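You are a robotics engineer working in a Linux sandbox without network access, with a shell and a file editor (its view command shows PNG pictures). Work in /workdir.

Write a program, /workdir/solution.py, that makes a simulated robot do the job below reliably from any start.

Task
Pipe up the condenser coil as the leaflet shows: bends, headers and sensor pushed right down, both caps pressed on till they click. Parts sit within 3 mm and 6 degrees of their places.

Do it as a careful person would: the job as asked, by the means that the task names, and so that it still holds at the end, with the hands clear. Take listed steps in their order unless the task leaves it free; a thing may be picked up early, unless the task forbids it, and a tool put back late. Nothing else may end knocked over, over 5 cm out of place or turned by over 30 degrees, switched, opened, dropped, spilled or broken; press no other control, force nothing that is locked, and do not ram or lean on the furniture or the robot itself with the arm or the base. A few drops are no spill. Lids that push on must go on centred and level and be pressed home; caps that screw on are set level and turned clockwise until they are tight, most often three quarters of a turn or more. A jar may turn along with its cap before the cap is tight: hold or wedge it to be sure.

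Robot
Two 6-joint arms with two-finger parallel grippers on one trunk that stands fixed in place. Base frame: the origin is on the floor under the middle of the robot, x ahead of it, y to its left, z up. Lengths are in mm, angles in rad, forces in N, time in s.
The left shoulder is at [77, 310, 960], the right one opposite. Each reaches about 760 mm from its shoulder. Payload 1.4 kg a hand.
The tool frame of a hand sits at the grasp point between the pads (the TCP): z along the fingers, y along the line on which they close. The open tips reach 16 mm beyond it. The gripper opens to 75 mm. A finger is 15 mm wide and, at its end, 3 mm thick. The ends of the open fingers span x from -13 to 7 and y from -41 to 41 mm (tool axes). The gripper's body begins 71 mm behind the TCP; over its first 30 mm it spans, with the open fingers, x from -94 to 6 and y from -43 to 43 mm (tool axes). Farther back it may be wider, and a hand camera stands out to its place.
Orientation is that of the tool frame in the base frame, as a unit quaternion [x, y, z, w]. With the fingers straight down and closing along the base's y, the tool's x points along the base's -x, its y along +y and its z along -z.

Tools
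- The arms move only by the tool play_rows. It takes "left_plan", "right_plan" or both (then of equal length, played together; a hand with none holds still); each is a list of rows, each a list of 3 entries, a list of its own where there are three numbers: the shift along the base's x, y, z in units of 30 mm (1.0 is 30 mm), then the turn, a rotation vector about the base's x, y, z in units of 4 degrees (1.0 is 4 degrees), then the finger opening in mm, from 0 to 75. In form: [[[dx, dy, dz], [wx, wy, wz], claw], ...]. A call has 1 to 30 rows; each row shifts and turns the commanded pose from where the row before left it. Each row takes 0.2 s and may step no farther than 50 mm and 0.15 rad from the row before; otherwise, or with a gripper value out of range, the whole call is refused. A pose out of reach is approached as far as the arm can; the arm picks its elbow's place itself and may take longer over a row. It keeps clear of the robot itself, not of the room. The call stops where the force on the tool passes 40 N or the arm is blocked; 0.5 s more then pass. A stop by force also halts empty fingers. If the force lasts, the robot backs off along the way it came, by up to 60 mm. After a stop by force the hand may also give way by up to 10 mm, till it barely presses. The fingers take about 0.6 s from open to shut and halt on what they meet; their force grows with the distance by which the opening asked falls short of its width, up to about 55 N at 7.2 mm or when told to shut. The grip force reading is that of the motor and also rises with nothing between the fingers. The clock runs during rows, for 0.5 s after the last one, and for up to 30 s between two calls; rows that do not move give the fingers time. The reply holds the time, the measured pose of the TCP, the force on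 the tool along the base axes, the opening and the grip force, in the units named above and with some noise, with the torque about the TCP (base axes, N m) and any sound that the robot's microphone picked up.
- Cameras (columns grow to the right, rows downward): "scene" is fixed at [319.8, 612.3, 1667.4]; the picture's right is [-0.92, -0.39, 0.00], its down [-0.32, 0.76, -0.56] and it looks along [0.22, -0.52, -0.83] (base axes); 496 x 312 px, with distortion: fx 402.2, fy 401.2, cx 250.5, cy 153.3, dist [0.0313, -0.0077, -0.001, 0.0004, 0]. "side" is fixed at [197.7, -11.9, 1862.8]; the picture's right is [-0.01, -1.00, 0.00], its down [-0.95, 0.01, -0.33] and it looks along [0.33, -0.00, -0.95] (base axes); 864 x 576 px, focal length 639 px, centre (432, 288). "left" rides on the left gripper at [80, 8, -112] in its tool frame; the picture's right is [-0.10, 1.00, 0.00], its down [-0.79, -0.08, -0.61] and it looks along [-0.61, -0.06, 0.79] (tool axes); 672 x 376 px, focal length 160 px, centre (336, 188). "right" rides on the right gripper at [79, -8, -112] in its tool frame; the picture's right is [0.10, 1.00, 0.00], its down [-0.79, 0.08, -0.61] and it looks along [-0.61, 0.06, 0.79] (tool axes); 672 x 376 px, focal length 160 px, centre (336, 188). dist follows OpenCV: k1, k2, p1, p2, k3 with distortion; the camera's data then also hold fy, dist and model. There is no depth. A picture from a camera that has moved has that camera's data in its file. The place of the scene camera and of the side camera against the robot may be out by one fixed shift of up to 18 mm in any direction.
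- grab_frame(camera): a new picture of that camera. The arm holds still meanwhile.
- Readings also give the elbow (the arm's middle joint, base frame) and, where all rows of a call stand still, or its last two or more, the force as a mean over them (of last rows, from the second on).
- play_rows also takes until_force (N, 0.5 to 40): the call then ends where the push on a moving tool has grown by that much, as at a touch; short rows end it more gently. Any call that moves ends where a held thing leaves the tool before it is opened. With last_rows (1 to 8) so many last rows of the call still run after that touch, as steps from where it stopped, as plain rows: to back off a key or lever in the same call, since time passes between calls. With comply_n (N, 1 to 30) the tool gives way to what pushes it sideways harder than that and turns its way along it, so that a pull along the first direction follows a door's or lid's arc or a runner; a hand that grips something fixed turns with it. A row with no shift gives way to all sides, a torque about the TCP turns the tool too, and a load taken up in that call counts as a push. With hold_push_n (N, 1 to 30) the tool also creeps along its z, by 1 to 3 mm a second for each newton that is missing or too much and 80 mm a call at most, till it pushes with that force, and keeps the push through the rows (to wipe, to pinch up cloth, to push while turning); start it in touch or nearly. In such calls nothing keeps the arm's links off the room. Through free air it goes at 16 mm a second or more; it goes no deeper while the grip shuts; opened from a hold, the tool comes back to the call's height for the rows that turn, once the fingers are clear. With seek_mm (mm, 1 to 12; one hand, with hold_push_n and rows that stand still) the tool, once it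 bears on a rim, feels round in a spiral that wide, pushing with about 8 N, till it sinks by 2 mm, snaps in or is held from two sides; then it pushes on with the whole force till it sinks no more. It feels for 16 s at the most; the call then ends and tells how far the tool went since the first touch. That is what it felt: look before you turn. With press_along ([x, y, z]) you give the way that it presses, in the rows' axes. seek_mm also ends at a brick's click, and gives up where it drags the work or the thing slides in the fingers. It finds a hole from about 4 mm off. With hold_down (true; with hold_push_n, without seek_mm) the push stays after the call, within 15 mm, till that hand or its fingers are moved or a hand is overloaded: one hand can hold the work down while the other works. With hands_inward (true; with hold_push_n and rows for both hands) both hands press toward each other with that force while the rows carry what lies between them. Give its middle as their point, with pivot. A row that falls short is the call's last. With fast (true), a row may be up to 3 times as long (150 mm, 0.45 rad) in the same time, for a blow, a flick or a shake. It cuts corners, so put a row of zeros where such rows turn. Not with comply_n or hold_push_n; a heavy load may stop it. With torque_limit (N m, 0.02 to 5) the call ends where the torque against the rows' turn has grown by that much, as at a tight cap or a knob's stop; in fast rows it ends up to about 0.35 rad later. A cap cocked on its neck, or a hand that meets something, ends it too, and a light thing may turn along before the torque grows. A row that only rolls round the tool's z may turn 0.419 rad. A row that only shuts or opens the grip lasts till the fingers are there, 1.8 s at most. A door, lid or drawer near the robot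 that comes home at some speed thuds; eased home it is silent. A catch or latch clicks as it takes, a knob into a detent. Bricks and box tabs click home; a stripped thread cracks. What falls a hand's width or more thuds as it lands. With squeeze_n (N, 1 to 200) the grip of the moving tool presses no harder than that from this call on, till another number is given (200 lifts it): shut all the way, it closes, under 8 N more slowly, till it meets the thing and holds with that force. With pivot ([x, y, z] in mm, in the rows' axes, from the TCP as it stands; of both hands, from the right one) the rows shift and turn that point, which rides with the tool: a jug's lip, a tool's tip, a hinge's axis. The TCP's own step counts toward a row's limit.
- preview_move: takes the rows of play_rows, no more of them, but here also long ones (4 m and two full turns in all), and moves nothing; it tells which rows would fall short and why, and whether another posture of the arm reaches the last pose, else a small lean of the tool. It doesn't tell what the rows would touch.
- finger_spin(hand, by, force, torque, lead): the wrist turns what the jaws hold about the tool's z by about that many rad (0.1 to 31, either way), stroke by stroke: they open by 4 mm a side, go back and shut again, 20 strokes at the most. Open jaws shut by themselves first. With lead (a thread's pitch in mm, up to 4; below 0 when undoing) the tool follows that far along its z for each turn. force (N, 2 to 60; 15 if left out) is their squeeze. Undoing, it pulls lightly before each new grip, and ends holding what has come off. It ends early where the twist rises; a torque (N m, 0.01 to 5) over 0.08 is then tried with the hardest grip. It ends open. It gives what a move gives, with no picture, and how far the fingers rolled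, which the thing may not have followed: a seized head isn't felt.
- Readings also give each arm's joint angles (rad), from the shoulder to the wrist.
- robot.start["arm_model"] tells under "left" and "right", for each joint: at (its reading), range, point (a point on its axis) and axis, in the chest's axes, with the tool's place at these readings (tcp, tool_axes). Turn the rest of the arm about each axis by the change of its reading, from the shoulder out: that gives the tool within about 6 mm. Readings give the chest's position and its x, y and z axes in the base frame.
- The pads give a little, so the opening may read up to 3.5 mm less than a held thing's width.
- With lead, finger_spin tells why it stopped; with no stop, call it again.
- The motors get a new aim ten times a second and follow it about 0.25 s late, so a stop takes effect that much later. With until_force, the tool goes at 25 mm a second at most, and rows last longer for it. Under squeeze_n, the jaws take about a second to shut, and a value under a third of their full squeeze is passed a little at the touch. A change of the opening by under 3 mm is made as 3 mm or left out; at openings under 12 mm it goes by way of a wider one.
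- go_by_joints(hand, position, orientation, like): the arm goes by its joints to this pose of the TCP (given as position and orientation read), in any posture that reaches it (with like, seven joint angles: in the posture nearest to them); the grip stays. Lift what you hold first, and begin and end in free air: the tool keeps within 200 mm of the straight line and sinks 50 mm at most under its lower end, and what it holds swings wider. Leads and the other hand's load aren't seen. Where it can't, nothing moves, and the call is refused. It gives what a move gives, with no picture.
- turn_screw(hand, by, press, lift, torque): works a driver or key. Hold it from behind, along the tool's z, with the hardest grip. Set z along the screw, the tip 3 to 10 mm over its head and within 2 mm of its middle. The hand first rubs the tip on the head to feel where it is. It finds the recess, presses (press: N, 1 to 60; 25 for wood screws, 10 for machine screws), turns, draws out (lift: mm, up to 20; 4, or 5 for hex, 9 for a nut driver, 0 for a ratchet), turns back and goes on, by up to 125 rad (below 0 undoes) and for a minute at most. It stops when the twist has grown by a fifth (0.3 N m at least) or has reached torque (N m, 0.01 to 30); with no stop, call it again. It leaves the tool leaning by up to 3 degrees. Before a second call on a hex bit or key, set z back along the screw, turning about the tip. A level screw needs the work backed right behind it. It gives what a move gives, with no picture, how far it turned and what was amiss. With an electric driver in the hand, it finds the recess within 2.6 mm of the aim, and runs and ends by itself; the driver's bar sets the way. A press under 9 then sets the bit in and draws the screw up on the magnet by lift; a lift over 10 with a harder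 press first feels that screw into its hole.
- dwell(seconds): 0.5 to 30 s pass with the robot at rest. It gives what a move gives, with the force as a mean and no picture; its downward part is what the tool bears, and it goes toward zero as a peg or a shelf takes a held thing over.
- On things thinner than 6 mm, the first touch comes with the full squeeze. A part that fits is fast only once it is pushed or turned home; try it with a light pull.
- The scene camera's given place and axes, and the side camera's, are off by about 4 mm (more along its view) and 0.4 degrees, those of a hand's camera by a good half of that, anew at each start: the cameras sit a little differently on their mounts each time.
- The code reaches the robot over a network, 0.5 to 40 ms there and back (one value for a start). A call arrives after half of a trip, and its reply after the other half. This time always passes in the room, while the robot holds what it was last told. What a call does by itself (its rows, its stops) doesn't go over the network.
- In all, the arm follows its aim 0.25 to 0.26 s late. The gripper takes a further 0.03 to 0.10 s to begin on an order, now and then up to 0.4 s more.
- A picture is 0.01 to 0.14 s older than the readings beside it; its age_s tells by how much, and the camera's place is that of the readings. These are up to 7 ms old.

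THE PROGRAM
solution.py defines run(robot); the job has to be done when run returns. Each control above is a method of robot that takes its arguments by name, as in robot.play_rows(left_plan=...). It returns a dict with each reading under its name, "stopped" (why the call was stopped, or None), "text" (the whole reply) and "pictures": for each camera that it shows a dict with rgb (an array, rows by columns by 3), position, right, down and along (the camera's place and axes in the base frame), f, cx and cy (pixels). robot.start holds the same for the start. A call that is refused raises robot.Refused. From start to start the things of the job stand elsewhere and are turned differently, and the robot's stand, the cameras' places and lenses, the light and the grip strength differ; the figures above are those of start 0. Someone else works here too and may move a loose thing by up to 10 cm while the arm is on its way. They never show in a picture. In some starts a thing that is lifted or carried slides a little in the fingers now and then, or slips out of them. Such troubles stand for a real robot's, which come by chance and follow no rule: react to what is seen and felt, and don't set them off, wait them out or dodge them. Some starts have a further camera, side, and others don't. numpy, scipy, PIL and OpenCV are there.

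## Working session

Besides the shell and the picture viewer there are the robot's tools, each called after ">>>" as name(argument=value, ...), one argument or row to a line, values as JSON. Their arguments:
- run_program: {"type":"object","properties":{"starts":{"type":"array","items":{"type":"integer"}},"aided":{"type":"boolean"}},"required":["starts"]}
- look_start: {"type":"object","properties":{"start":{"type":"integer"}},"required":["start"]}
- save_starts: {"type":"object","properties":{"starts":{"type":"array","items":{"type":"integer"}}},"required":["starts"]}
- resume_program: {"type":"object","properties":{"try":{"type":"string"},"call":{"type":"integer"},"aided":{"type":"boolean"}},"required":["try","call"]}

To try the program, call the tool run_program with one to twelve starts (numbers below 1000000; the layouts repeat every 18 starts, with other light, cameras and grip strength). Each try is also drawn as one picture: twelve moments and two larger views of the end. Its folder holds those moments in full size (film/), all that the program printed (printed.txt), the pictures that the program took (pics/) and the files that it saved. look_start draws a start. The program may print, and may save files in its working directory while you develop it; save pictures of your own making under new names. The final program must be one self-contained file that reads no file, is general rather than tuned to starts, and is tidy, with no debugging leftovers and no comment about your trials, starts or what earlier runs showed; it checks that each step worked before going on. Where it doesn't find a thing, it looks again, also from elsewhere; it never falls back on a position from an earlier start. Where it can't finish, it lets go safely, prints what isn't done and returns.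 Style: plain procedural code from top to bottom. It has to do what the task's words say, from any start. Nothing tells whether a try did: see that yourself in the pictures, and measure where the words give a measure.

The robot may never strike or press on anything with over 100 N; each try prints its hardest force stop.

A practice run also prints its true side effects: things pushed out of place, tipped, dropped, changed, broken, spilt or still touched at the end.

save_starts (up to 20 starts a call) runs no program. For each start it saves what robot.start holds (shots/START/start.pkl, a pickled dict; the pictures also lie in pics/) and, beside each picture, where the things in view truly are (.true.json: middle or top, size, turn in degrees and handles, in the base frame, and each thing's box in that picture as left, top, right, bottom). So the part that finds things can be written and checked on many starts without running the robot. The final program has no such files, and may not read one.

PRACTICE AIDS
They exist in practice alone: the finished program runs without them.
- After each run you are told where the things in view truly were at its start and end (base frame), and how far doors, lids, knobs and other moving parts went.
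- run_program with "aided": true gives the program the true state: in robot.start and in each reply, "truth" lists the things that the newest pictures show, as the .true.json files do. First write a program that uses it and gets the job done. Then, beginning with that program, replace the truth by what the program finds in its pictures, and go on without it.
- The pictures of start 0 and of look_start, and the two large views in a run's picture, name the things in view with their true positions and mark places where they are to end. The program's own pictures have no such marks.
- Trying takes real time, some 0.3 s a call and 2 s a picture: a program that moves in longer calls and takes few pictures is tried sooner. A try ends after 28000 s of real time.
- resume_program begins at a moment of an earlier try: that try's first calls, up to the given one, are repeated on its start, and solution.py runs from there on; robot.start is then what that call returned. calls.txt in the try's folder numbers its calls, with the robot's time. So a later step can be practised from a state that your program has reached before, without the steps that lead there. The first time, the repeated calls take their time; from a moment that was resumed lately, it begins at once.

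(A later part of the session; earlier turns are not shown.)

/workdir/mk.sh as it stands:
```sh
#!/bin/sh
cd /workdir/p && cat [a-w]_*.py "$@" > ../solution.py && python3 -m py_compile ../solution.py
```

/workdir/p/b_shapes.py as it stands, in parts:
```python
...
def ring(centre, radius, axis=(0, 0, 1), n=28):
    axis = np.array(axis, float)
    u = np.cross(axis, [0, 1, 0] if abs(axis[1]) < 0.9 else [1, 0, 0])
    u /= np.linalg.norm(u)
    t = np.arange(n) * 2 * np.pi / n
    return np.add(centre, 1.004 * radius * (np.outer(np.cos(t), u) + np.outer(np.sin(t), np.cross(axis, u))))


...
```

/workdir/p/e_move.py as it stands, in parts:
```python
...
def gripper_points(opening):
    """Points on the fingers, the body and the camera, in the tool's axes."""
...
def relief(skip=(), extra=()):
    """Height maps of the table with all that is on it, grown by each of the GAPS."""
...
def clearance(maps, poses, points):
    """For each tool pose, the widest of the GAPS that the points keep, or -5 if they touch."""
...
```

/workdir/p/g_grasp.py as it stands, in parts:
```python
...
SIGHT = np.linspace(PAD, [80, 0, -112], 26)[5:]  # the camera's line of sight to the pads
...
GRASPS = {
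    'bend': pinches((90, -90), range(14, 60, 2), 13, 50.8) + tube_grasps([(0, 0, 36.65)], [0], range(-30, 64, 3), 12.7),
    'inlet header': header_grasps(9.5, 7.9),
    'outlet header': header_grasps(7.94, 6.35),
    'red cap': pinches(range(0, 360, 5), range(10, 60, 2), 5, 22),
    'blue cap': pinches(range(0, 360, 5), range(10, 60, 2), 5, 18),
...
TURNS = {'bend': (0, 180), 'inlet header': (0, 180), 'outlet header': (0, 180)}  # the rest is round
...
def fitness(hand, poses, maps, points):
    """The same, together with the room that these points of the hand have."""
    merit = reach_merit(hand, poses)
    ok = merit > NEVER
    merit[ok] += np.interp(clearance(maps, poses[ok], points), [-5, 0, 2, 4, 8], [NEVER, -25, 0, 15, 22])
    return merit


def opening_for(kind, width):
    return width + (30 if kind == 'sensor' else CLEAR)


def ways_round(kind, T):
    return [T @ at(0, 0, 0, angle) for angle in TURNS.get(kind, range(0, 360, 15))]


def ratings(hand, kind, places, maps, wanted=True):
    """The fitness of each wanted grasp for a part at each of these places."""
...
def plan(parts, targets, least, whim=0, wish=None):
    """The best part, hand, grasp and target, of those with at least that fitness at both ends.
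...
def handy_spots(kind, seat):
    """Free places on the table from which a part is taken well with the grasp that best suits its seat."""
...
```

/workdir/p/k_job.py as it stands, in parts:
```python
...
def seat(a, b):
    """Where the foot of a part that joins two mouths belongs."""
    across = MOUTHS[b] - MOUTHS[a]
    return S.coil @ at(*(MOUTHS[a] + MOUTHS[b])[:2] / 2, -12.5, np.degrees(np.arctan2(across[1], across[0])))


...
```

```bash
cd /workdir; cat p/g_grasp.py p/h_work.py
```

```text
# ---------------------------------------------------------------- choosing a grasp

TIP = np.array([3.0, 0, 16])  # the corner of the fingertips that is lowest when the camera is underneath
PAD = np.array([-4.0, 0, 7])  # the middle of the pads' ends
SIGHT = np.linspace(PAD, [80, 0, -112], 26)[5:]  # the camera's line of sight to the pads
NEVER = -1000.0
CLEAR = 16  # how much wider than a part the fingers open


def grasp(R, spot, point, width, cost=0.0):
    """The tool turned by R in a part's axes, with a point of the tool at a spot of the part."""
    return SimpleNamespace(T=frame(R, np.subtract(spot, R @ point)), width=width, cost=cost)


def pinches(bearings, tilts, height, width, cost=0.0):
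    """Grasps of something upright, with a level closing axis and the fingertips at that height."""
    return [grasp(pointing(0, 0, 0, b, t)[:3, :3], (0, 0, height), TIP, width, cost + 0.2 * abs(t - 35))
            for b in bearings for t in tilts]


def tube_grasps(spots, cants, leans, width):
    """Grasps of a tube along x, with the closing axis canted round the tube and the fingers leaning along it."""
    return [grasp(turn('z', side) @ turn('x', np.radians(a)) @ turn('y', np.radians(180 - b)), spot, PAD, width,
                  0.15 * np.hypot(a, b) + 0.1 * abs(spot[0]))
            for spot in spots for a in cants for b in leans for side in (0, np.pi)]


def header_grasps(r, stub):
    spots = [(x, 0, 60) for x in (-55, -35, 35, 55)]
    return (pinches(range(0, 360, 6), range(20, 78, 4), 75, 2 * stub)
            + tube_grasps(spots, [0], range(-30, 61, 6), 2 * r))


GRASPS = {
    'bend': pinches((90, -90), range(14, 60, 2), 13, 50.8) + tube_grasps([(0, 0, 36.65)], [0], range(-30, 64, 3), 12.7),
    'inlet header': header_grasps(9.5, 7.9),
    'outlet header': header_grasps(7.94, 6.35),
    'red cap': pinches(range(0, 360, 5), range(10, 60, 2), 5, 22),
    'blue cap': pinches(range(0, 360, 5), range(10, 60, 2), 5, 18),
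    'sensor': pinches(range(0, 360, 5), range(10, 66, 3), 29, 16),
}
TURNS = {'bend': (0, 180), 'inlet header': (0, 180), 'outlet header': (0, 180)}  # the rest is round


def reach_merit(hand, poses, lifts=(0, 20)):
    """How well tool poses suit an arm; far below 0 if not at all."""
    reach = np.min([margin(hand, up(z) @ poses) for z in lifts], 0)
    wrist = poses[:, :3, 3] + poses[:, :3, :3] @ [-OFFSET, 0, -HAND]
    return np.where((reach > 2) & (wrist[:, 1] * SIDE[hand] > -80), np.interp(reach, [2, 8, 20], [0, 20, 30]), NEVER)


def fitness(hand, poses, maps, points):
    """The same, together with the room that these points of the hand have."""
    merit = reach_merit(hand, poses)
    ok = merit > NEVER
    merit[ok] += np.interp(clearance(maps, poses[ok], points), [-5, 0, 2, 4, 8], [NEVER, -25, 0, 15, 22])
    return merit


def opening_for(kind, width):
    return width + (30 if kind == 'sensor' else CLEAR)


def ways_round(kind, T):
    return [T @ at(0, 0, 0, angle) for angle in TURNS.get(kind, range(0, 360, 15))]


def ratings(hand, kind, places, maps, wanted=True):
    """The fitness of each wanted grasp for a part at each of these places."""
    poses, widths = (np.array([getattr(g, name) for g in GRASPS[kind]]) for name in ('T', 'width'))
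    merit = np.full((len(places), len(poses)), NEVER)
    for width in set(widths):
        some, points = wanted & (widths == width), gripper_points(opening_for(kind, width))
        for row, T in zip(merit, places):
            row[some] = fitness(hand, T @ poses[some], maps, points)
    return merit


def plan(parts, targets, least, whim=0, wish=None):
    """The best part, hand, grasp and target, of those with at least that fitness at both ends.

    whim varies the choice, and wish gives each hand a further merit for each grasp.
    """
    kind, options = parts[0].kind, []
    poses, costs = (np.array([getattr(g, name) for g in GRASPS[kind]]) for name in ('T', 'cost'))
    before, after = relief(), relief(parts if len(parts) == 1 else ())
    for hand in SIDE:
        taking = ratings(hand, kind, [part.T for part in parts], before, wish[hand] > NEVER / 2 if wish else True)
        putting = ratings(hand, kind, targets, after, taking.max(0) >= least)
        merit = np.where((taking >= least) & (putting.max(0) >= least), taking + putting.max(0), NEVER)
        merit += S.random.normal(0, whim, merit.shape) - costs + (wish[hand] if wish else 0)
        for row, part in zip(merit, parts):
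            row += 20 * (clearance(before, part.T @ poses, SIGHT) >= 0) + 10 * (part.T[2, 3] < TABLE + 4)
            best = row.argmax()
            options.append(SimpleNamespace(merit=row[best], part=part, hand=hand, grasp=GRASPS[kind][best],
                                           target=targets[putting[:, best].argmax()]))
    best = max(options, key=lambda option: option.merit)
    return best if best.merit > NEVER / 2 else None


def handy_spots(kind, seat):
    """Free places on the table from which a part is taken well with the grasp that best suits its seat."""
    maps, costs = relief(), np.array([g.cost for g in GRASPS[kind]])
    seating = {hand: ratings(hand, kind, ways_round(kind, seat), maps).max(0) - costs for hand in SIDE}
    hand = max(SIDE, key=lambda side: seating[side].max())
    g = GRASPS[kind][seating[hand].argmax()]
    spots = np.array([at(x, y, TABLE, yaw) for x in range(370, 660, 30) for y in range(-480, 481, 30) for yaw in range(0, 360, 30)])
    outline_of = np.vstack([ring(X.mean(0) * [1, 1, 0] + [0, 0, 13], r, n=8) for _, X in SHAPES[kind] for r in (8, 20)])
    spots = spots[clearance(maps, spots, outline_of) == GAPS[-1]]
    merit = fitness(hand, spots @ g.T, maps, gripper_points(opening_for(kind, g.width)))
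    merit += 20 * (clearance(maps, spots @ g.T, SIGHT) >= 0) + S.random.uniform(0, 1, len(spots))
    return [T for spot in spots[np.argsort(-merit)[:30 if kind in TURNS else 6]] for T in ways_round(kind, spot)]


def choose(parts, seat, whim, wish):
    """A plan that leads straight to the seat if there is a good one, or else to a spot where the grip is changed."""
    for least in (20, -30):
        for direct in (True, False):
            kind = parts[0].kind
            option = plan(parts, ways_round(kind, seat) if direct else handy_spots(kind, seat), least, whim, wish)
            if option:
                option.direct = direct
                return option
    return None


# ---------------------------------------------------------------- taking a part and seating it

def part_pose(hand):
    return tool_pose(hand) @ camera_mount(hand) @ S.arms[hand].held.grip


def foot(hand):
    """The foot of the held part, in the tool's axes."""
    return (camera_mount(hand) @ S.arms[hand].held.grip)[:3, 3]


def holding(hand, T):
    """The tool pose that puts the held part at T."""
    return T @ inv(camera_mount(hand) @ S.arms[hand].held.grip)


def check_hold(hand):
    if S.reading[hand + '_width'] < 6:
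        raise Trouble('the part is not in the hand')


def pick(option):
    """Look at the part from three heights on the way down to it, grip it and lift it."""
    hand, part, g = option.hand, option.part, option.grasp
    arm, opening = S.arms[hand], opening_for(part.kind, g.width)
    use(hand)
    travel(hand, raised(hand, part.T @ g.T, 60), opening)
    views, others = [glance(hand)], scenery([part])
    expected, doubt = part.T, resting(part.T, 8, 2, 1)
    f = search(views[0], part.shape, expected, doubt, (14, 14, 0), others=others)
    for height, within in ((25, 3), (0, 1.8)):
        keep('pre', views[-1], Tp=f.T, kind=part.kind); note('found', f.score, f.count, deg(untwist(inv(expected) @ f.T)))
        if f.score < 0.35 or np.linalg.norm((f.T - expected)[:3, 3]) > 10:
            raise Trouble('the part is not where it was')
        part.T = f.T
        settle(hand, raised(hand, part.T @ g.T, height) if height else part.T @ g.T, PAD, within, height=within + 1)
        views.append(glance(hand))
        f = fit(views, part.shape, part.T, doubt, (3, 2, 1.5, 1.5), others, expected)
    last = fit(views[-1:], part.shape, f.T, spread(0.7, 0.7, 0.7, 0.5, 0.5, 0.5), (2, 1.5), others)
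    keep('pre', views[-1], Tp=last.T, kind=part.kind); note('found', f.score, f.count, deg(untwist(inv(expected) @ f.T)), last.score, untwist(inv(f.T) @ last.T)[:3])
    if f.score < 0.3 or (last.points > 40 and last.score < 0.2):
        raise Trouble('the part is not where it was')
    aside = (inv(tool_pose(hand)) @ last.T @ g.T @ frame(p=PAD))[:3, 3] - PAD
    part.grip = inv(tool_pose(hand) @ frame(p=(0, aside[1], 0)) @ camera_mount(hand)) @ last.T
    width = set_fingers(hand, 0)
    note('grip', width, g.width, aside)
    if not g.width - 5 < width < g.width + 3:
        set_fingers(hand, opening)
        raise Trouble('the grip missed')
    arm.held, part.home, part.T, part.done = part, last.T, None, False
    if glide(hand, up(30) @ tool_pose(hand)):
        raise Trouble('the part could not be lifted')
    check_hold(hand)


def see_held(hand):
    """Correct the arm's place and the grip on the held part from a picture."""
    check_hold(hand)
    part, v = S.arms[hand].held, look(hand)
    T = v.T @ part.grip
    f = fit([v], part.shape, T, spread(1, 1, 1, 2, 2, 2), others=scenery())
    keep('held', v, Tp=f.T, kind=part.kind); note('held', v.anchored, untwist(S.arms[hand].drift)[:3], f.score, f.count, deg(untwist(inv(T) @ f.T)))
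    part.grip = inv(v.T) @ f.T


def insert(hand, target, depth):
    """Line the held part up over its seat and lower it in. Tells whether it went in."""
    over = up(depth + 7) @ target
    settle(hand, holding(hand, up(9) @ over), foot(hand), 3, height=6)
    for attempt in range(5):
        see_held(hand)
        error = miss(hand, holding(hand, over), foot(hand))
        note('hover', error, np.degrees(part_pose(hand)[:2, 2]))
        if attempt and np.hypot(*error[:2]) < 1.4:
            break
        settle(hand, holding(hand, over), foot(hand), 1.1, 3)
    for height in (depth - 7, max(depth - 16, -2)):
        glide(hand, holding(hand, up(height) @ target), 1.5)
        note('sunk', (part_pose(hand) - target)[:3, 3], np.degrees(part_pose(hand)[:2, 2]))
    if proud(hand, target) > depth - 6:
        wiggle(hand, target @ up(depth - 1))
        note('wiggled', (part_pose(hand) - target)[:3, 3], np.degrees(part_pose(hand)[:2, 2]))
    return proud(hand, target) < depth - 5


def proud(hand, target):
    """How high the held part is above its seat."""
    check_hold(hand)
    return (part_pose(hand) - target)[2, 3]


def wiggle(hand, T):
    """Press the held part lightly on a rim while circling and twisting it a little."""
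    span = max(abs(X[:, 0]).max() for _, X in S.arms[hand].held.shape)
    way = []
    for k in range(56):
        size = min(k / 14, 1, (55 - k) / 6)
        shift = at(3 * size * np.cos(k * 0.24), 3 * size * np.sin(k * 0.24), 0, min(140 / span, 6) * size * np.sin(k * 0.55))
        q = joints_for(hand, holding(hand, T @ shift))
        way.append(q + torques(hand, q, [0, 0, -3.5], foot(hand)) / STIFFNESS)
    play(hand, steps(hand, commanded(hand), way[0], 5) + trembling(way, 1.4, 1.4))


def press(hand, target, forces):
    """Lean on the held part as hard as the wrist allows, then give it short thrusts until it is heard to click."""
    if proud(hand, target) > 4:
        glide(hand, holding(hand, up(-2) @ target), 1.5)
    if not forces:
        return
    T, point = holding(hand, up(proud(hand, target)) @ target), foot(hand)
    rest = joints_for(hand, T)
    yields = torques(hand, rest, [0, 0, -1], point) / STIFFNESS
    steady = min(7, 0.11 / abs(yields[3:]).max())
    glide(hand, T, 8, steady, point)
    for force in forces:
        if clicked():
            break
        base = rest + yields * steady
        way = steps(hand, base, rest + yields * force, 140, 0.4)
        play(hand, steps(hand, commanded(hand), base, 10))
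        play(hand, way + way[-2::-1] + [base], fast=True)
        note('thrust', force, (part_pose(hand) - target)[:3, 3], S.heard)
    glide(hand, holding(hand, up(proud(hand, target)) @ target), 8)


def clicked():
    return any('snap' in sound or 'click' in sound for sound in S.heard)


def release(hand, T):
    """Let go of the held part, which is expected at T, and lift the hand clear."""
    arm = S.arms[hand]
    part, arm.held = arm.held, None
    part.T = T
    set_fingers(hand, min(S.reading[hand + '_width'] + CLEAR, 75))
    glide(hand, raised(hand, tool_pose(hand), 30))
    return part


def sits(views, part, target):
    """Measure a part in its seat. Tells whether it is right down and upright."""
    f = fit(views, part.shape, target, spread(1.5, 1.5, 4, 4, 4, 1.5), (5, 4, 3, 2, 1.5, 1.5), scenery([part]))
    keep('free', views[0], Tp=f.T, kind=part.kind); note('seen', part.kind, views[0].anchored, f.score, f.count, (f.T - target)[:3, 3], np.degrees(f.T[:2, 2]))
    part.done = f.score > 0.4 and abs(f.T - target)[2, 3] < 2.5 and lean_of(f.T) < (4.5 if 'header' in part.kind else 9)
    part.T = target if part.done else f.T
    return part.done


def put(option, job):
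    hand, target = option.hand, option.target
    travel(hand, raised(hand, holding(hand, target), job.depth + 35))
    see_held(hand)
    S.heard = []
    for _ in range(4):
        if insert(hand, target, job.depth):
            break
    else:
        raise Trouble('the part does not go in')
    press(hand, target, job.forces)
    part = release(hand, target)
    if not sits([look(hand)], part, target):
        raise Trouble('the part does not sit right')
    job.part = part
```

```bash
cd /workdir; cat p/i_rake.py p/k_job.py x_dev.py x8.py 2>/dev/null || cat p/x_dev.py p/x8.py; cat t15.py t17.py
```

```text
# ---------------------------------------------------------------- fetching a cap that is out of reach

STROKE, BEHIND = 24, 25  # how far one stroke draws the cap, and how far behind the cap's middle the leg comes down


def near_hand(part):
    return 'left' if part.T[1, 3] > 0 else 'right'


def bearing_of(hand, T):
    return np.degrees(np.arctan2(*(T[:3, 3] - shoulder(hand))[1::-1]))


def within_reach(cap, T, maps, enough):
    """Whether a cap at T can be taken with some reach and room to spare."""
    hand = near_hand(cap)
    poses = at(*T[:3, 3], bearing_of(hand, T)) @ np.array([g.T for g in pinches(range(-45, 46, 15), range(26, 58, 4), 5, 0)])
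    return fitness(hand, poses, maps, gripper_points(22 + CLEAR)).max() >= enough


def rake_poses(spot, bearing):
    """Header poses that dip one leg to the table at a spot, with the rest of the header nearer to the robot."""
    return np.array([at(*spot[:2], TABLE + 5.5, bearing + yaw) @ frame(turn('y', np.radians(dip))) @ at(-2 * PITCH, 0, 0, flip)
                     for yaw in range(-50, 51, 10) for dip in (8, 14) for flip in (0, 180)])


def rake_wish(header, cap):
    """For each hand, how well each grasp of the header suits raking the cap with it."""
    hand, grasps = near_hand(cap), np.array([g.T for g in GRASPS[header.kind]])
    bearing = bearing_of(hand, cap.T)
    spot = carry(at(*cap.T[:3, 3], bearing), (BEHIND, 0, 0))
    merit = np.max([reach_merit(hand, T @ grasps, (0, 30)) for T in rake_poses(spot, bearing)], 0)
    in_view = abs(carry_all(grasps, SIGHT[-1])[:, 1]) > 50
    by_stub = carry_all(grasps, PAD)[:, 2] > 70
    return {side: np.where(by_stub & (side == hand), merit + 25 * in_view, NEVER) for side in SIDE}


def carry_all(poses, point):
    return poses[:, :3, :3] @ point + poses[:, :3, 3]


def plan_stroke(hand, cap):
    """The header's first pose, relative to the cap's place, and the pull that takes the cap towards a handy spot."""
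    maps, with_cap, points, options = relief([cap]), relief(), hand_points(hand), []
    bearing, rim = bearing_of(hand, cap.T), np.vstack([ring((0, 0, 10), r, n=12) for r in (5, 11)])
    for angle in range(-75, 76, 15):
        way = turn('z', np.radians(bearing + angle))[:, 0]
        for length in range(10, 130, 6):
            goal = frame(p=cap.T[:3, 3] - way * length)
            room = clearance(maps, goal[None], rim)[0]
            if room < 2:
                break
            if within_reach(cap, goal, maps, 42):
                pull = -way * (min(length, STROKE) + BEHIND - 16)
                starts = rake_poses(cap.T[:3, 3] + way * BEHIND, bearing)
                merit = np.min([fitness(hand, frame(p=pull * t) @ holding(hand, starts), maps, points) for t in (0, 0.5, 1)], 0)
                merit -= 0.1 * abs(np.arange(len(starts)) // 4 - 5) * 10
                start = frame(p=-cap.T[:3, 3] * [1, 1, 0]) @ starts[merit.argmax()]
                options.append((merit.max() - 0.3 * length + room, start, pull))
                break
    best = max(options, key=lambda option: option[0], default=(NEVER,))
    return best[1:] if best[0] > NEVER / 2 else None


# ---------------------------------------------------------------- the job

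def seat(a, b):
    """Where the foot of a part that joins two mouths belongs."""
    across = MOUTHS[b] - MOUTHS[a]
    return S.coil @ at(*(MOUTHS[a] + MOUTHS[b])[:2] / 2, -12.5, np.degrees(np.arctan2(across[1], across[0])))


def list_jobs():
    """The leaflet's steps, each with the part's seat, how deep it goes in and the thrusts that it may need."""
    in_rows, diagonal = [(1, 2), (5, 6), (9, 10), (13, 14), (17, 18), (21, 22)], [(8, 16), (3, 11), (12, 20), (7, 15)]
    inlet, outlet, click = seat(0, 4), seat(19, 23), (16, 20, 25, 30, 38, 46, 55)
    rows = [('bend', seat(*pair), 12.5, ()) for pair in in_rows + diagonal]
    rows += [('inlet header', inlet, 12.5, ()), ('outlet header', outlet, 12.5, ()),
             ('red cap', inlet @ up(81), 15, click), ('blue cap', outlet @ up(81), 15, click),
             ('sensor', S.coil @ at(*WELL) @ up(-24), 24, (12,))]
    return [SimpleNamespace(kind=kind, seat=T, depth=depth, forces=forces, part=None) for kind, T, depth, forces in rows]


def recover():
    """Free the working hand after trouble, and look at everything again."""
    hand = S.busy
    arm = S.arms[hand]
    if arm.held and S.reading[hand + '_width'] < 6:
        S.parts.remove(arm.held)
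        arm.held = None
    glide(hand, raised(hand, tool_pose(hand), 40))
    if arm.held:
        travel(hand, raised(hand, holding(hand, arm.held.home), 40))
        insert(hand, arm.held.home, 10)
        release(hand, arm.held.home)
    survey()


def do(job):
    for attempt in range(4):
        parts = [part for part in S.parts if part.kind == job.kind and not part.done]
        option = plan(parts, job.seat, 3 * attempt) if parts else None
        if option is None:
            note('NO PLAN', job.kind, len(parts))
            return
        say_plan(option)
        try:
            pick(option)
            put(option, job)
            return
        except Trouble as trouble:
            print(f'{job.kind}: {trouble}', S.reading['time'], S.heard)
            recover()


def set_up(robot):
    S.robot, S.reading, S.random = robot, robot.start, np.random.default_rng(0)
    S.arms, S.parts, S.fixtures, S.heard, S.busy = {}, [], [], [], None
    v = view(robot.start['pictures']['scene'])
    rough = spot_coil(v, np.array([640, 25, MOUTH]), (150, 225, 0), range(-12, 13, 4))
    S.coil = fit([v], COIL, rough, spread(10, 10, 0.1, 0.01, 0.01, 3), (2, 1.5, 1.5)).T
    for hand in SIDE:
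        set_up_arm(hand)
    for hand in SIDE:
        travel(hand, rest_pose(hand))


import pickle, time
np.set_printoptions(precision=2, suppress=True, linewidth=200)
LOG=[]
def deg(v): return np.r_[v[:3],np.degrees(v[3:])]
def keep(tag,v,**k):
    LOG.append(dict(tag=tag,T=v.T,rgb=cv2.imencode('.jpg',v.rgb.astype(np.uint8)[...,::-1],[1,97,cv2.IMWRITE_JPEG_SAMPLING_FACTOR,cv2.IMWRITE_JPEG_SAMPLING_FACTOR_444])[1],f=v.f,c=v.c,dist=v.dist,blind=v.blind,coil=S.coil,parts=[(p.kind,p.T) for p in S.parts],time=S.reading['time'],**k))
def dump(): pickle.dump(LOG,open('log.pkl','wb'))
def truth(name,near=None):
    t=[a for a in S.truth if name in a['name']]
    if near is not None: t=[min(t,key=lambda a:np.linalg.norm(np.array(a['centre'])-near))]
    return t
def note(*a): print('   ',*[round(float(x),2) if isinstance(x,(float,np.floating)) else x for x in a])
def say_plan(o):
    T=o.part.T@o.grasp.T; U=o.target@o.grasp.T
    print('PLAN %.0fs'%S.reading['time'],o.part.kind,o.hand,round(o.merit),o.part.T[:3,3].round(),'tilt',round(180-lean_of(T)),'cant',round(np.degrees(np.arcsin(U[2,1]))),o.grasp.width,'margin',margin(o.hand,np.array([T,U])).round(),'gap',clearance(relief(),np.array([T,U]),gripper_points(opening_for(o.part.kind,o.grasp.width))))
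def run(robot):
    try:
        set_up(robot); survey(); jobs=list_jobs()
        for job in jobs: do(job)
        use(None)
    finally:
        dump(); print('\n'*30,'done',''.join(str(int(j.part is not None)) for j in jobs),S.reading['time'])
from t10 import *
def scene(s,skip_bends=True):
    st=pickle.load(open(f'shots/{s}/start.pkl','rb'))
    S.robot=SimpleNamespace(start=st); S.reading=st; S.random=np.random.default_rng(0)
    S.arms, S.parts, S.fixtures, S.heard, S.busy = {}, [], [], [], None
    v = view(st['pictures']['scene'])
    S.coil = spot_coil(v, np.array([640, 25, MOUTH]), (150, 225, 0), range(-12, 13, 4))
    for h in SIDE: set_up_arm(h)
    for t in gettruth(s):
        for kind,key in KEY.items():
            if key in t['name']:
                T=at(*t['centre'][:2],t['foot_top_z'][0],t['yaw'])
                if 'header' in kind: S.fixtures+=moved(box(SLATE,(-102,-22,-5),(102,22,10)),T)
                S.parts.append(SimpleNamespace(kind=kind,shape=SHAPES[kind],T=T,done=False,grip=None))
    S.fixtures+=moved(box(SLATE,(-25,-25,TABLE),(25,25,BLOCK)),at(S.coil[0,3]-35,S.coil[1,3]-345,0))
    jobs=list_jobs()
    if skip_bends:
        for p,j in zip([p for p in S.parts if p.kind=='bend'],jobs): p.T=j.seat; p.done=True
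    return jobs
if __name__=='__main__':
  for s in range(18):
    jobs=scene(s)
    for j,c in ((10,'red cap'),(11,'blue cap')):
        job=jobs[j]; h=[p for p in S.parts if p.kind==job.kind][0]; cap=[p for p in S.parts if p.kind==c][0]
        if within_reach(cap,cap.T,relief([h,cap]),35): h.T=job.seat; continue
        t=time.time(); o=plan([h],job.seat,0,rake_wish(h,cap))
        if not o: print(s,c,'NO PLAN'); continue
        print(s,c,cap.T[:2,3],end=' '); say_plan(o)
        arm=S.arms[o.hand]; h.grip=inv(camera_mount(o.hand))@inv(o.grasp.T); arm.held=h; h.T=None; arm.opening=0; S.reading[o.hand+'_width']=15
        for k in range(6):
            if within_reach(cap,cap.T,relief([cap]),37): break
            r=plan_stroke(o.hand,cap)
            if r is None: print('   no stroke'); break
            st,pull=r; P=frame(p=cap.T[:3,3]*[1,1,0])@st
            print('     yaw',round(yaw_of(P)),'pull',pull[:2],'margin',margin(o.hand,holding(o.hand,np.array([P,up(35)@P]))),'gap',clearance(relief([cap]),holding(o.hand,P)[None],hand_points(o.hand)),'cam',carry(o.grasp.T,SIGHT[-1]))
            cap.T=frame(p=pull*(1-(BEHIND-16)/np.linalg.norm(pull)))@cap.T
        print('     %.0fs'%(time.time()-t)); arm.held=None; h.T=job.seat
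from t15 import *
for s in map(int,sys.argv[1:]):
    jobs=scene(s,False)
    B=[p.T[:2,3] for p in S.parts if p.kind=='bend' and p.T[2,3]>743]
    (x,y),(a,b),yaw=cv2.minAreaRect(np.array(B,np.float32)); 
    if a<b: a,yaw=b,yaw+90
    S.fixtures+=moved(box(SLATE,(-a/2-21,-34,TABLE),(a/2+21,34,BLOCK)),at(x,y,0,yaw))
    print('==',s,S.coil[:2,3])
    for j in jobs:
      for k in range(3):
        parts=[p for p in S.parts if p.kind==j.kind and not p.done]; t=time.time()
        o=choose(parts,j.seat,0,None)
        if not o: print('NO PLAN',j.kind); parts[0].T=j.seat; parts[0].done=True; break
        T=o.part.T@o.grasp.T; U=o.target@o.grasp.T
        m=margin(o.hand,np.array([T,U])); g=clearance(relief(),np.array([T,U]),gripper_points(opening_for(o.part.kind,o.grasp.width)))
        if k or not o.direct or m.min()<10 or g.min()<2 or (clearance(relief(),T[None],SIGHT)<0).any(): print(k,'%.0fs'%(time.time()-t),'' if o.direct else 'VIA %s'%o.target[:2,3],'sight',clearance(relief(),T[None],SIGHT),end=' '); say_plan(o)
        o.part.T=o.target; o.part.done=o.direct
        if o.direct: break
```

View /workdir/start0/pics/000_side.png

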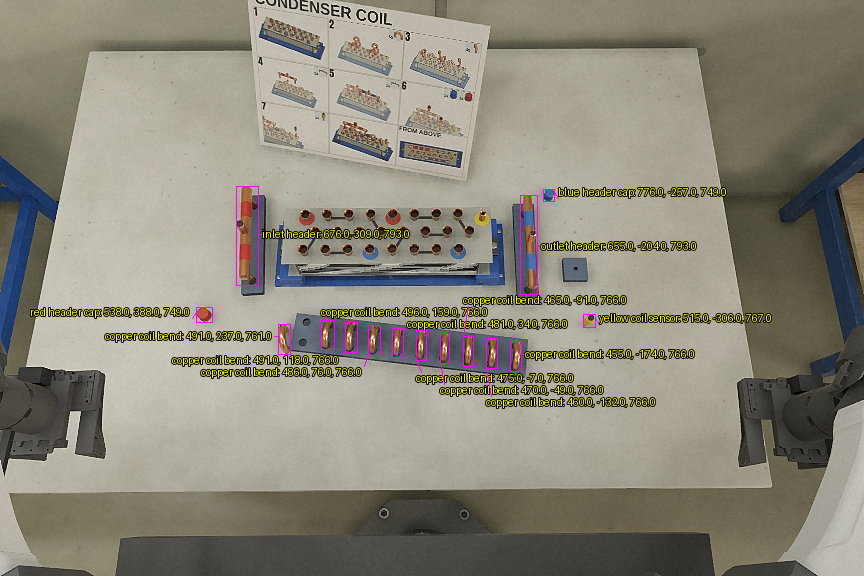

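```bash
cd /workdir; ls runs; ls runs/022_start1; cat runs/022_start1/printed.txt | head -150; nproc
```

```text
002_start14
003_start0
004_start0
005_start0
005_start1
005_start12
005_start16
005_start17
005_start5
006_start0
006_start17
007_start17
008_start0
009_start0
010_start0
011_start17
012_start0
013_start0
014_start0
015_start0
016_start2
017_start2
018_start2
019_start2
019_start7
020_start2
020_start7
021_start0
021_start12
021_start13
021_start14
021_start17
021_start3
021_start6
021_start9
022_start1
022_start2
022_start9
023_start9
calls.txt
film
film.png
log.pkl
pics
printed.txt
solution.py
    survey [] inl 0.58 0.72 0 out 0.60 0.72 0 ben 0.70 0.89 0 ben 0.61 0.78 0 ben 0.60 0.85 0 ben 0.58 0.79 0 ben 0.58 0.79 0 ben 0.57 0.78 0 ben 0.57 0.73 0 ben 0.57 0.82 0 ben 0.56 0.78 0 ben 0.55 0.75 0 red 0.80 1.00 0 blu 0.85 0.95 0 sen 0.86 0.75 0
PLAN 55s bend left 89 [445. 153. 748.] tilt 42 cant 0 50.8 margin [36. 28.]
    found 0.84 144 [ 0.31 -0.59 -0.02  0.01 -0.01  1.17]
    settle [-0.9   0.45 -1.24]
    found 0.85 201 [ 0.21 -1.79 -0.87  0.03  0.01  0.05]
    settle [-1.6   0.19 -0.17]
    found 0.75 214 [ 0.23 -1.87 -0.92  0.03 -0.01 -0.08] 0.36 [ 0.16  0.01 -0.22]
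bend: the part is not where it was 91.7 []
    survey [] inl 0.58 0.71 0 out 0.59 0.71 0 ben 0.70 0.91 0 ben 0.60 0.80 0 ben 0.59 0.78 0 ben 0.58 0.84 0 ben 0.57 0.82 0 ben 0.57 0.78 0 ben 0.57 0.83 0 ben 0.57 0.76 0 ben 0.55 0.76 0 ben 0.55 0.78 0 red 0.81 0.98 0 blu 0.85 0.99 0 sen 0.86 0.78 0
PLAN 147s bend left 91 [445. 153. 747.] tilt 46 cant 0 50.8 margin [34. 44.]
    found 0.92 130 [ 0.23 -1.37 -0.67  0.01 -0.02  0.91]
    settle [ 0.73  0.69 -0.94]
    found 0.8 151 [ 0.24 -1.73 -1.01  0.02 -0.01  0.2 ]
    settle [1.98 0.18 1.94]
    settle [-1.91 -0.21  0.12]
    settle [-0.41 -1.92  0.04]
    settle [-0.3  -0.12  0.78]
    found 0.69 152 [ 0.25 -1.55 -0.91  0.02 -0.02  0.44] 0.0 [0.15 0.01 0.02]
bend: the part is not where it was 194.1 []
    survey [] inl 0.58 0.71 0 out 0.59 0.72 0 ben 0.68 0.90 0 ben 0.60 0.80 0 ben 0.58 0.80 0 ben 0.58 0.76 0 ben 0.58 0.81 0 ben 0.57 0.78 0 ben 0.57 0.86 0 ben 0.56 0.78 0 ben 0.56 0.78 0 ben 0.55 0.75 0 red 0.81 0.98 0 blu 0.85 0.96 0 sen 0.86 0.80 0
PLAN 250s bend left 102 [445. 153. 748.] tilt 46 cant 0 50.8 margin [35. 44.]
    found 0.95 139 [ 0.42 -1.07 -0.77  0.01 -0.04 -1.11]
    settle [-1.04 -0.15 -3.57]
    found 0.84 165 [ 0.34 -1.88 -1.23  0.01 -0.03 -1.09]
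    settle [-0.22 -0.51  1.12]
    found 0.76 166 [ 0.35 -1.86 -1.2   0.01 -0.03 -1.11] 0.0 [-0.04  0.   -0.  ]
bend: the part is not where it was 284.6 []
    survey [] inl 0.57 0.71 0 out 0.59 0.72 0 ben 0.70 0.91 0 ben 0.60 0.80 0 ben 0.58 0.84 0 ben 0.58 0.77 0 ben 0.58 0.79 0 ben 0.58 0.83 0 ben 0.57 0.84 0 ben 0.56 0.77 0 ben 0.55 0.75 0 ben 0.55 0.78 0 red 0.82 0.98 0 blu 0.85 0.99 0 sen 0.86 0.76 0
PLAN 340s bend left 102 [443.  69. 747.] tilt 50 cant 0 50.8 margin [40. 60.]
    found 0.94 119 [-0.64  0.92 -0.85 -0.   -0.01 -0.3 ]
    settle [-0.34  0.36  2.39]
    found 0.94 136 [-0.58  1.38 -1.12 -0.01 -0.01 -0.61]
    settle [ 0.76  0.85 -0.78]
    found 0.95 143 [-0.59  1.35 -1.1  -0.01 -0.01 -0.71] 0.0 [0. 0. 0.]
bend: the part is not where it was 372.6 []
    survey [] inl 0.58 0.70 0 out 0.60 0.71 0 ben 0.70 0.90 0 ben 0.59 0.82 0 ben 0.58 0.80 0 ben 0.58 0.79 0 ben 0.58 0.79 0 ben 0.58 0.82 0 ben 0.58 0.82 0 ben 0.56 0.78 0 ben 0.56 0.77 0 ben 0.55 0.76 0 red 0.82 0.95 0 blu 0.85 0.95 0 sen 0.86 0.80 0
PLAN 428s bend right 92 [ 406. -256.  742.] tilt 42 cant 0 50.8 margin [58. 30.]
    found 0.96 269 [ 0.42 -0.38 -1.06 -0.07 -0.09  0.57]
    settle [-2.52 -0.42 -1.3 ]
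    found 0.92 501 [ 0.16  0.46 -0.3  -0.22 -0.08  0.04]
    settle [ 2.27 -0.79  0.43]
    settle [-2.78  1.18 -1.26]
    settle [ 1.09  0.15 -0.33]
    found 0.91 729 [ 0.04  0.31 -0.46 -0.15 -0.03 -0.19] 0.92 [-0.15  0.09 -0.06]
    grip 49.3 50.8 [ 0.35 -0.85 -0.22]
    held True [-0.1  -0.38 -0.34] 0.84 212 [ 0.54  0.22 -0.06  0.16  0.21  0.64]
    settle [-0.92 -0.57 -4.63]
    held True [ 0.43  0.07 -0.01] 0.78 194 [-0.11  0.15 -0.07  0.39  0.27  0.17]
    hover [-1.29  0.01  3.45] [1.11 0.4 ]
    settle [ 1.6   0.16 -1.77]
    settle [0.47 0.09 4.3 ]
    settle [ 0.69 -0.19  3.28]
    held True [ 0.06 -0.29 -0.03] 0.78 197 [ 0.21 -0.18 -0.01  0.57 -0.28 -0.49]
    hover [ 1.21 -0.09  3.56] [ 0.35 -0.48]
    sunk [ 0.42  0.25 11.87] [-0.55 -0.29]
    sunk [0.91 0.12 3.16] [-0.3  0.1]
    seen bend True 0.85 149 [-0.55 -0.36  2.38] [0.19 0.57]
PLAN 518s bend left 74 [ 439. -100.  747.] tilt 38 cant 0 50.8 margin [50. 32.]
    found 0.82 146 [ 0.14 -1.83 -0.78  0.03 -0.02  0.49]
    settle [ 2.3  -0.3   2.66]
    found 0.81 220 [ 0.42 -1.61 -0.56  0.03 -0.01  0.63]
    settle [-1.52 -1.52 -0.98]
    settle [-0.6   0.59 -0.91]
    found 0.8 242 [ 0.33 -2.11 -0.86  0.03 -0.    0.07] 0.97 [-0.16 -0.   -0.19]
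    grip 49.3 50.8 [-1.24  0.05  0.34]
    held True [ 0.33 -2.13 -0.43] 0.74 183 [-0.1   0.38  0.61  0.66 -0.26 -0.26]
    settle [-1.5   0.54 -0.69]
    held True [0.07 0.25 0.07] 0.73 170 [-0.03  0.51  0.07  0.27  0.4  -0.48]
    hover [-1.26  3.17  8.03] [0.55 0.41]
    settle [-0.55  0.08 -4.19]
    settle [ 0.29  0.91 -4.09]
    settle [-1.02 -0.21 -1.06]
    held True [-0.08  0.21 -0.01] 0.72 138 [-0.23 -0.39  0.02  1.04  0.18 -0.04]
    hover [-0.22 -0.01 -0.94] [1.29 0.17]
    sunk [ 2.12 -0.32 12.89] [-0.55  0.22]
    sunk [ 1.17 -1.84  4.4 ] [-0.65  0.34]
    seen bend True 0.82 91 [ 0.06 -0.22  2.43] [-0.43  0.49]
PLAN 593s bend right 90 [442.  26. 748.] tilt 34 cant 0 50.8 margin [60. 33.]
    found 0.88 168 [ 0.51  0.13 -0.35 -0.03  0.02 -1.93]
    settle [1.31 0.48 2.89]
    found 0.85 288 [ 0.37  0.17 -0.27 -0.04  0.01 -1.38]
    settle [-0.72  0.98  0.57]
    found 0.85 349 [ 0.4   0.39 -0.37 -0.03 -0.   -1.06] 0.83 [ 0.13  0.22 -0.14]
    grip 49.0 50.8 [ 1.33 -0.39  0.48]
    held True [ 0.17  0.32 -0.23] 0.81 197 [-0.78  0.39 -0.3  -0.24  0.07  0.69]
    settle [-1.5   0.26  0.27]
    held True [-0.25 -1.11 -0.1 ] 0.76 161 [ 0.1  -0.   -0.09 -0.31  0.31  1.  ]
    hover [-1.06 -1.21  9.1 ] [ 0.5  -0.29]
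    settle [ 0.95 -0.16 -0.58]
    held True [ 0.27  0.55 -0.26] 0.65 117 [-0.14  0.13  0.07 -0.45 -0.02 -0.07]
    hover [ 0.44  1.99 -0.65] [ 0.33 -0.03]
    settle [-1.45 -2.1  -4.78]
    settle [1.18 0.17 0.56]
    settle [-0.68 -0.55 -2.81]
    held True [ 0.16 -0.46  0.09] 0.67 119 [ 0.1  -0.04 -0.08 -0.22  0.14 -0.19]
    hover [-0.38 -1.53 -3.07] [ 0.37 -0.08]
    settle [0.13 0.61 1.37]
    held True [-0.01 -0.21 -0.17] 0.68 125 [-0.11  0.06 -0.06 -0.16  0.1   0.17]
    hover [0.33 1.15 1.45] [ 0.11 -0.19]
    sunk [0.99 0.14 4.75] [-0.26 -0.08]
    sunk [ 1.7  -0.23  2.16] [-0.47 -0.18]
    seen bend True 0.87 85 [0.42 0.33 2.03] [ 1.15 -0.61]
PLAN 672s bend left 90 [445. 153. 747.] tilt 34 cant 0 50.8 margin [40. 53.]
    found 0.81 153 [ 1.13 -0.23 -0.42  0.02 -0.02  0.43]
    settle [ 1.91 -0.68  3.26]
    found 0.83 270 [ 1.15 -0.06 -0.43  0.03 -0.    0.69]
    settle [-1.42  0.77 -0.67]
    found 0.8 312 [ 1.11 -0.53 -0.78  0.04 -0.01  0.53] 0.71 [-0.03 -0.04 -0.5 ]
    grip 49.3 50.8 [-0.99  1.27  1.08]
    held True [0.02 0.31 0.09] 0.72 151 [-0.18 -0.03  0.25  0.37 -0.01 -0.03]
    settle [1.2  0.34 2.62]
    held True [ 0.09 -0.23 -0.34] 0.75 130 [-0.03  0.17 -0.19  0.62 -0.02 -0.27]
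    hover [ 0.84 -0.48 11.4 ] [0.74 0.02]
    settle [-2.42  0.   -6.54]
    settle [-0.58 -0.9   2.82]
    held True [ 0.01 -0.2  -0.23] 0.61 89 [-0.04 -0.17 -0.01  0.3   0.09 -0.09]
    hover [-0.43 -0.84  2.68] [0.13 0.11]
    sunk [ 1.05 -0.32  5.53] [-0.17  0.04]
    sunk [ 2.   -1.06  2.05] [-0.28  0.13]
    seen bend True 0.95 69 [0.3  0.34 2.39] [ 0.32 -1.35]
PLAN 739s bend right 75 [441. -15. 747.] tilt 34 cant 0 50.8 margin [59. 52.]
    found 0.85 193 [ 0.01  1.14 -0.75 -0.02  0.02 -0.72]
    settle [2.18 0.45 2.81]
    found 0.87 347 [-0.04  1.79 -1.42 -0.05 -0.01 -0.41]
    settle [-0.92 -0.19  0.55]
    found 0.85 410 [ 0.04  1.32 -1.08 -0.05  0.02 -0.23] 0.83 [ 0.08  0.13 -0.04]
    grip 49.3 50.8 [ 0.73 -0.48  0.  ]
    held True [ 0.38  0.04 -0.01] 0.69 137 [-0.55  0.27 -0.12 -0.84 -0.34  0.49]
    settle [-3.18 -1.72 -3.97]
    settle [0.89 0.01 1.06]
    held True [ 0.26  0.07 -0.17] 0.61 90 [-0.08  0.11 -0.27 -0.73  0.31 -0.23]
    hover [ 1.23  0.34 10.1 ] [ 0.45 -0.33]
    settle [-0.36  1.41 -0.55]
    settle [1.71 0.47 0.97]
    settle [-0.5  -0.61 -1.93]
    held True [ 0.27  0.74 -0.25] 0.62 79 [ 0.05  0.26 -0.03 -0.64 -0.25 -0.1 ]
    hover [-0.32  0.42 -1.74] [0.64 0.22]
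    sunk [1.27 1.99 8.24] [-0.33  0.05]
    sunk [2.38 0.87 1.26] [-0.73  0.01]
    seen bend True 0.88 67 [0.13 0.18 2.37] [0.62 0.36]
PLAN 812s bend left 89 [440. -58. 747.] tilt 30 cant 0 12.7 margin [55. 39.]
    found 0.78 172 [ 0.72 -1.25 -2.67 -0.11  0.02 -1.33]
    settle [-0.12 -0.68  1.42]
    found 0.77 355 [ 0.45 -1.35 -2.01 -0.25  0.03 -1.25]
    settle [ 1.77 -0.55  0.62]
    settle [-1.49  0.91 -5.23]
    settle [-0.13  0.44  1.45]
    found 0.74 536 [-0.7  -1.05 -0.78 -0.27  0.02 -1.19] 0.81 [ 0.13  0.13 -0.14]
    grip 11.2 12.7 [ 0.81  0.09 -0.21]
    held True [-0.37 -0.65 -0.02] 0.85 176 [ 0.12  0.07 -0.31  0.28  0.17 -0.46]
2
```

```bash
cd /workdir; python3 - <<'E'
import re
s=open('p/g_grasp.py').read()
old=s[s.index('def handy_spots'):]
new='''def handy_spots(kind, seat, least):
    """Free places on the table from which a part is taken well with the grasp that best suits its seat."""
    maps, costs = relief(), np.array([g.cost for g in GRASPS[kind]])
    seating = {hand: ratings(hand, kind, ways_round(kind, seat), maps).max(0) - costs for hand in SIDE}
    hand = max(SIDE, key=lambda side: seating[side].max())
    g = GRASPS[kind][seating[hand].argmax()]
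    spots = np.array([at(x, y, TABLE, yaw) for x in range(370, 660, 30) for y in range(-480, 481, 30) for yaw in range(0, 360, 30)])
    outline_of = np.vstack([ring(X.mean(0) * [1, 1, 0] + [0, 0, 13], r, n=8) for _, X in SHAPES[kind] for r in (8, 20)])
    spots = spots[clearance(maps, spots, outline_of) == GAPS[-1]]
    merit = fitness(hand, spots @ g.T, maps, gripper_points(opening_for(kind, g.width)))
    spots, merit = spots[merit >= least], merit[merit >= least]
    merit += 20 * (clearance(maps, spots @ g.T, SIGHT) >= 0) + S.random.uniform(0, 1, len(spots))
    return [T for spot in spots[np.argsort(-merit)[:30 if kind in TURNS else 6]] for T in ways_round(kind, spot)]


def choose(parts, seat, whim, wish):
    """A plan that leads straight to the seat if there is a good one, or else to a spot where the grip is changed."""
    kind = parts[0].kind
    for least in (20, 0, -30):
        for direct in (True, False):
            targets = ways_round(kind, seat) if direct else handy_spots(kind, seat, least)
            option = plan(parts, targets, least, whim, wish) if targets else None
            if option:
                option.direct = direct
                return option
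    return None


'''
open('p/g_grasp.py','w').write(s.replace(old,new))
E
cat t10.py | head -30; ./mk.sh x_dev.py x8.py; (time python3 t17.py 0 1 2 3 4 5 6 7 8 > /tmp/a.txt) 2>&1 | grep real & (python3 t17.py 9 10 11 12 13 14 15 16 17 > /tmp/b.txt); wait; cat /tmp/a.txt /tmp/b.txt | cut -c1-170
```

```text
from t2 import *
def gettruth(s):
    out={}
    for f in glob.glob(f'/workdir/shots/{s%18}/pics/*.true.json'):
        for t in json.load(open(f))['things']: out[(t['name'],tuple(t['centre']))]=t
    return list(out.values())
KEY={'bend':'coil bend','inlet header':'inlet','outlet header':'outlet','red cap':'red','blue cap':'blue','sensor':'yellow'}
if __name__=='__main__':
  for s in (0,3,6,9,12,13,14,17):
    V=getviews(f'021_start{s}'); vol=colour_volume(V); tr=gettruth(s)
    print('== start',s,S.coil[:3,3])
    for kind,shape in SHAPES.items():
        t=time.time()
        yaws=range(0,180,10) if kind=='bend' else range(0,180,3) if 'header' in kind else [0]
        M=matches(vol,shape,up(743 if kind=='bend' or 'header' in kind else 740),yaws,13 if kind=='bend' else 3)
        T=[a for a in tr if KEY[kind] in a['name']]
        o=[]
        for m,P in M:
            d=[P[:2,3]-a['centre'][:2] for a in T]; d=min(d,key=np.linalg.norm) if d else np.array([999,999])
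            o.append('%.2f%s'%(m,'' if np.linalg.norm(d)<30 else '[%d,%d]'%tuple(P[:2,3])))
        print('  ',kind,len(T),'%.1fs'%(time.time()-t),*o)
real	1m22.175s
== 0 [652.  55.]
NO PLAN blue cap
== 1 [586.   1.]
== 2 [667.   7.]
0 0s  sight [-5.] PLAN 0s bend right 68 [ 482. -122.  745.] tilt 56 cant 0 50.8 margin [32. 21.] gap [2. 4.]
0 1s  sight [12.] PLAN 0s red cap left 67 [705. 344. 740.] tilt 54 cant 0 22 margin [38. 13.] gap [0. 8.]
== 3 [664. -14.]
0 0s  sight [-5.] PLAN 0s bend right 56 [ 497. -164.  745.] tilt 54 cant 0 50.8 margin [26. 25.] gap [2. 2.]
0 0s  sight [-5.] PLAN 0s bend right 73 [487.   4. 745.] tilt 46 cant 0 50.8 margin [46. 32.] gap [2. 4.]
0 1s VIA [ 370. -120.] sight [12.] PLAN 0s bend right 120 [ 500. -206.  745.] tilt 0 cant 0 12.7 margin [27. 48.] gap [ 6. 12.]
1 0s  sight [6.] PLAN 0s bend left 119 [ 370. -120.  740.] tilt 54 cant 0 12.7 margin [52. 28.] gap [6. 6.]
NO PLAN red cap
NO PLAN blue cap
== 4 [643.  97.]
0 0s  sight [12.] PLAN 0s inlet header left 99 [740. 392. 745.] tilt 76 cant 0 15.8 margin [ 8. 24.] gap [4. 8.]
0 0s  sight [12.] PLAN 0s blue cap right 113 [ 757. -277.  740.] tilt 52 cant 0 18 margin [ 8. 30.] gap [4. 8.]
== 5 [646.  16.]
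0 0s  sight [-5.] PLAN 0s bend left 72 [473. 179. 745.] tilt 48 cant 0 50.8 margin [34. 27.] gap [2. 4.]
0 1s VIA [370.  30.] sight [12.] PLAN 0s bend left 117 [476.  95. 745.] tilt 0 cant 0 12.7 margin [24. 37.] gap [ 4. 12.]
1 0s  sight [6.] PLAN 0s bend right 120 [370.  30. 740.] tilt 45 cant 0 12.7 margin [35. 34.] gap [6. 6.]
NO PLAN red cap
NO PLAN blue cap
== 6 [664.   1.]
0 1s VIA [460. 360.] sight [12.] PLAN 0s inlet header left 113 [752. 279. 745.] tilt 56 cant 0 15.8 margin [28. 50.] gap [ 4. 12.]
1 0s  sight [12.] PLAN 0s inlet header left 122 [460. 360. 740.] tilt 60 cant 0 15.8 margin [43. 26.] gap [ 4. 12.]
0 1s  sight [12.] PLAN 0s red cap left 66 [754. 376. 740.] tilt 54 cant 0 22 margin [16. 13.] gap [0. 8.]
== 7 [631.  58.]
0 1s VIA [ 400. -120.] sight [12.] PLAN 0s bend right 117 [ 507. -137.  745.] tilt 3 cant 0 12.7 margin [26. 47.] gap [ 4. 12.]
1 0s  sight [8.] PLAN 0s bend left 121 [ 400. -120.  740.] tilt 39 cant 0 12.7 margin [61. 29.] gap [6. 6.]
NO PLAN red cap
== 8 [655.  49.]
== 9 [655.  97.]
0 0s  sight [-5.] PLAN 0s bend left 66 [482. 191. 745.] tilt 56 cant 0 50.8 margin [21. 18.] gap [2. 4.]
== 10 [655. -17.]
0 1s  sight [12.] PLAN 0s red cap left 74 [516. 331. 740.] tilt 54 cant 0 22 margin [24. 15.] gap [0. 8.]
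== 11 [655.  79.]
0 0s  sight [-5.] PLAN 0s bend left 58 [493. 181. 745.] tilt 46 cant 0 50.8 margin [22. 30.] gap [2. 2.]
NO PLAN bend
0 0s  sight [-5.] PLAN 0s bend right 56 [466. -27. 745.] tilt 54 cant 0 50.8 margin [42. 26.] gap [2. 2.]
0 0s  sight [12.] PLAN 0s bend left 79 [504. 265. 745.] tilt 44 cant 0 50.8 margin [ 9. 19.] gap [2. 4.]
== 12 [601.  46.]
NO PLAN blue cap
== 13 [637. -50.]
== 14 [652. 100.]
0 0s  sight [12.] PLAN 0s bend left 74 [491. 319. 745.] tilt 40 cant 0 50.8 margin [ 9. 13.] gap [2. 4.]
0 0s  sight [-5.] PLAN 0s bend left 46 [488. 235. 745.] tilt 56 cant 0 50.8 margin [11. 22.] gap [2. 2.]
0 1s VIA [370.  60.] sight [12.] PLAN 0s bend left 117 [489. 277. 745.] tilt 0 cant 0 12.7 margin [32. 41.] gap [ 4. 12.]
1 0s  sight [6.] PLAN 0s bend right 119 [370.  60. 740.] tilt 51 cant 0 12.7 margin [46. 27.] gap [6. 6.]
NO PLAN red cap
NO PLAN blue cap
== 15 [637.  97.]
0 0s  sight [-5.] PLAN 0s bend left 59 [523. 290. 745.] tilt 40 cant 0 50.8 margin [29. 26.] gap [2. 2.]
0 0s  sight [-5.] PLAN 0s bend left 67 [489. 126. 745.] tilt 52 cant 0 50.8 margin [21. 19.] gap [2. 4.]
== 16 [607. -11.]
== 17 [607.  31.]
0 1s VIA [370.   0.] sight [12.] PLAN 0s bend left 120 [454. 105. 745.] tilt 0 cant 0 12.7 margin [31. 38.] gap [ 6. 12.]
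1 0s  sight [8.] PLAN 0s bend right 122 [370.   0. 740.] tilt 36 cant 0 12.7 margin [76. 29.] gap [6. 6.]
```

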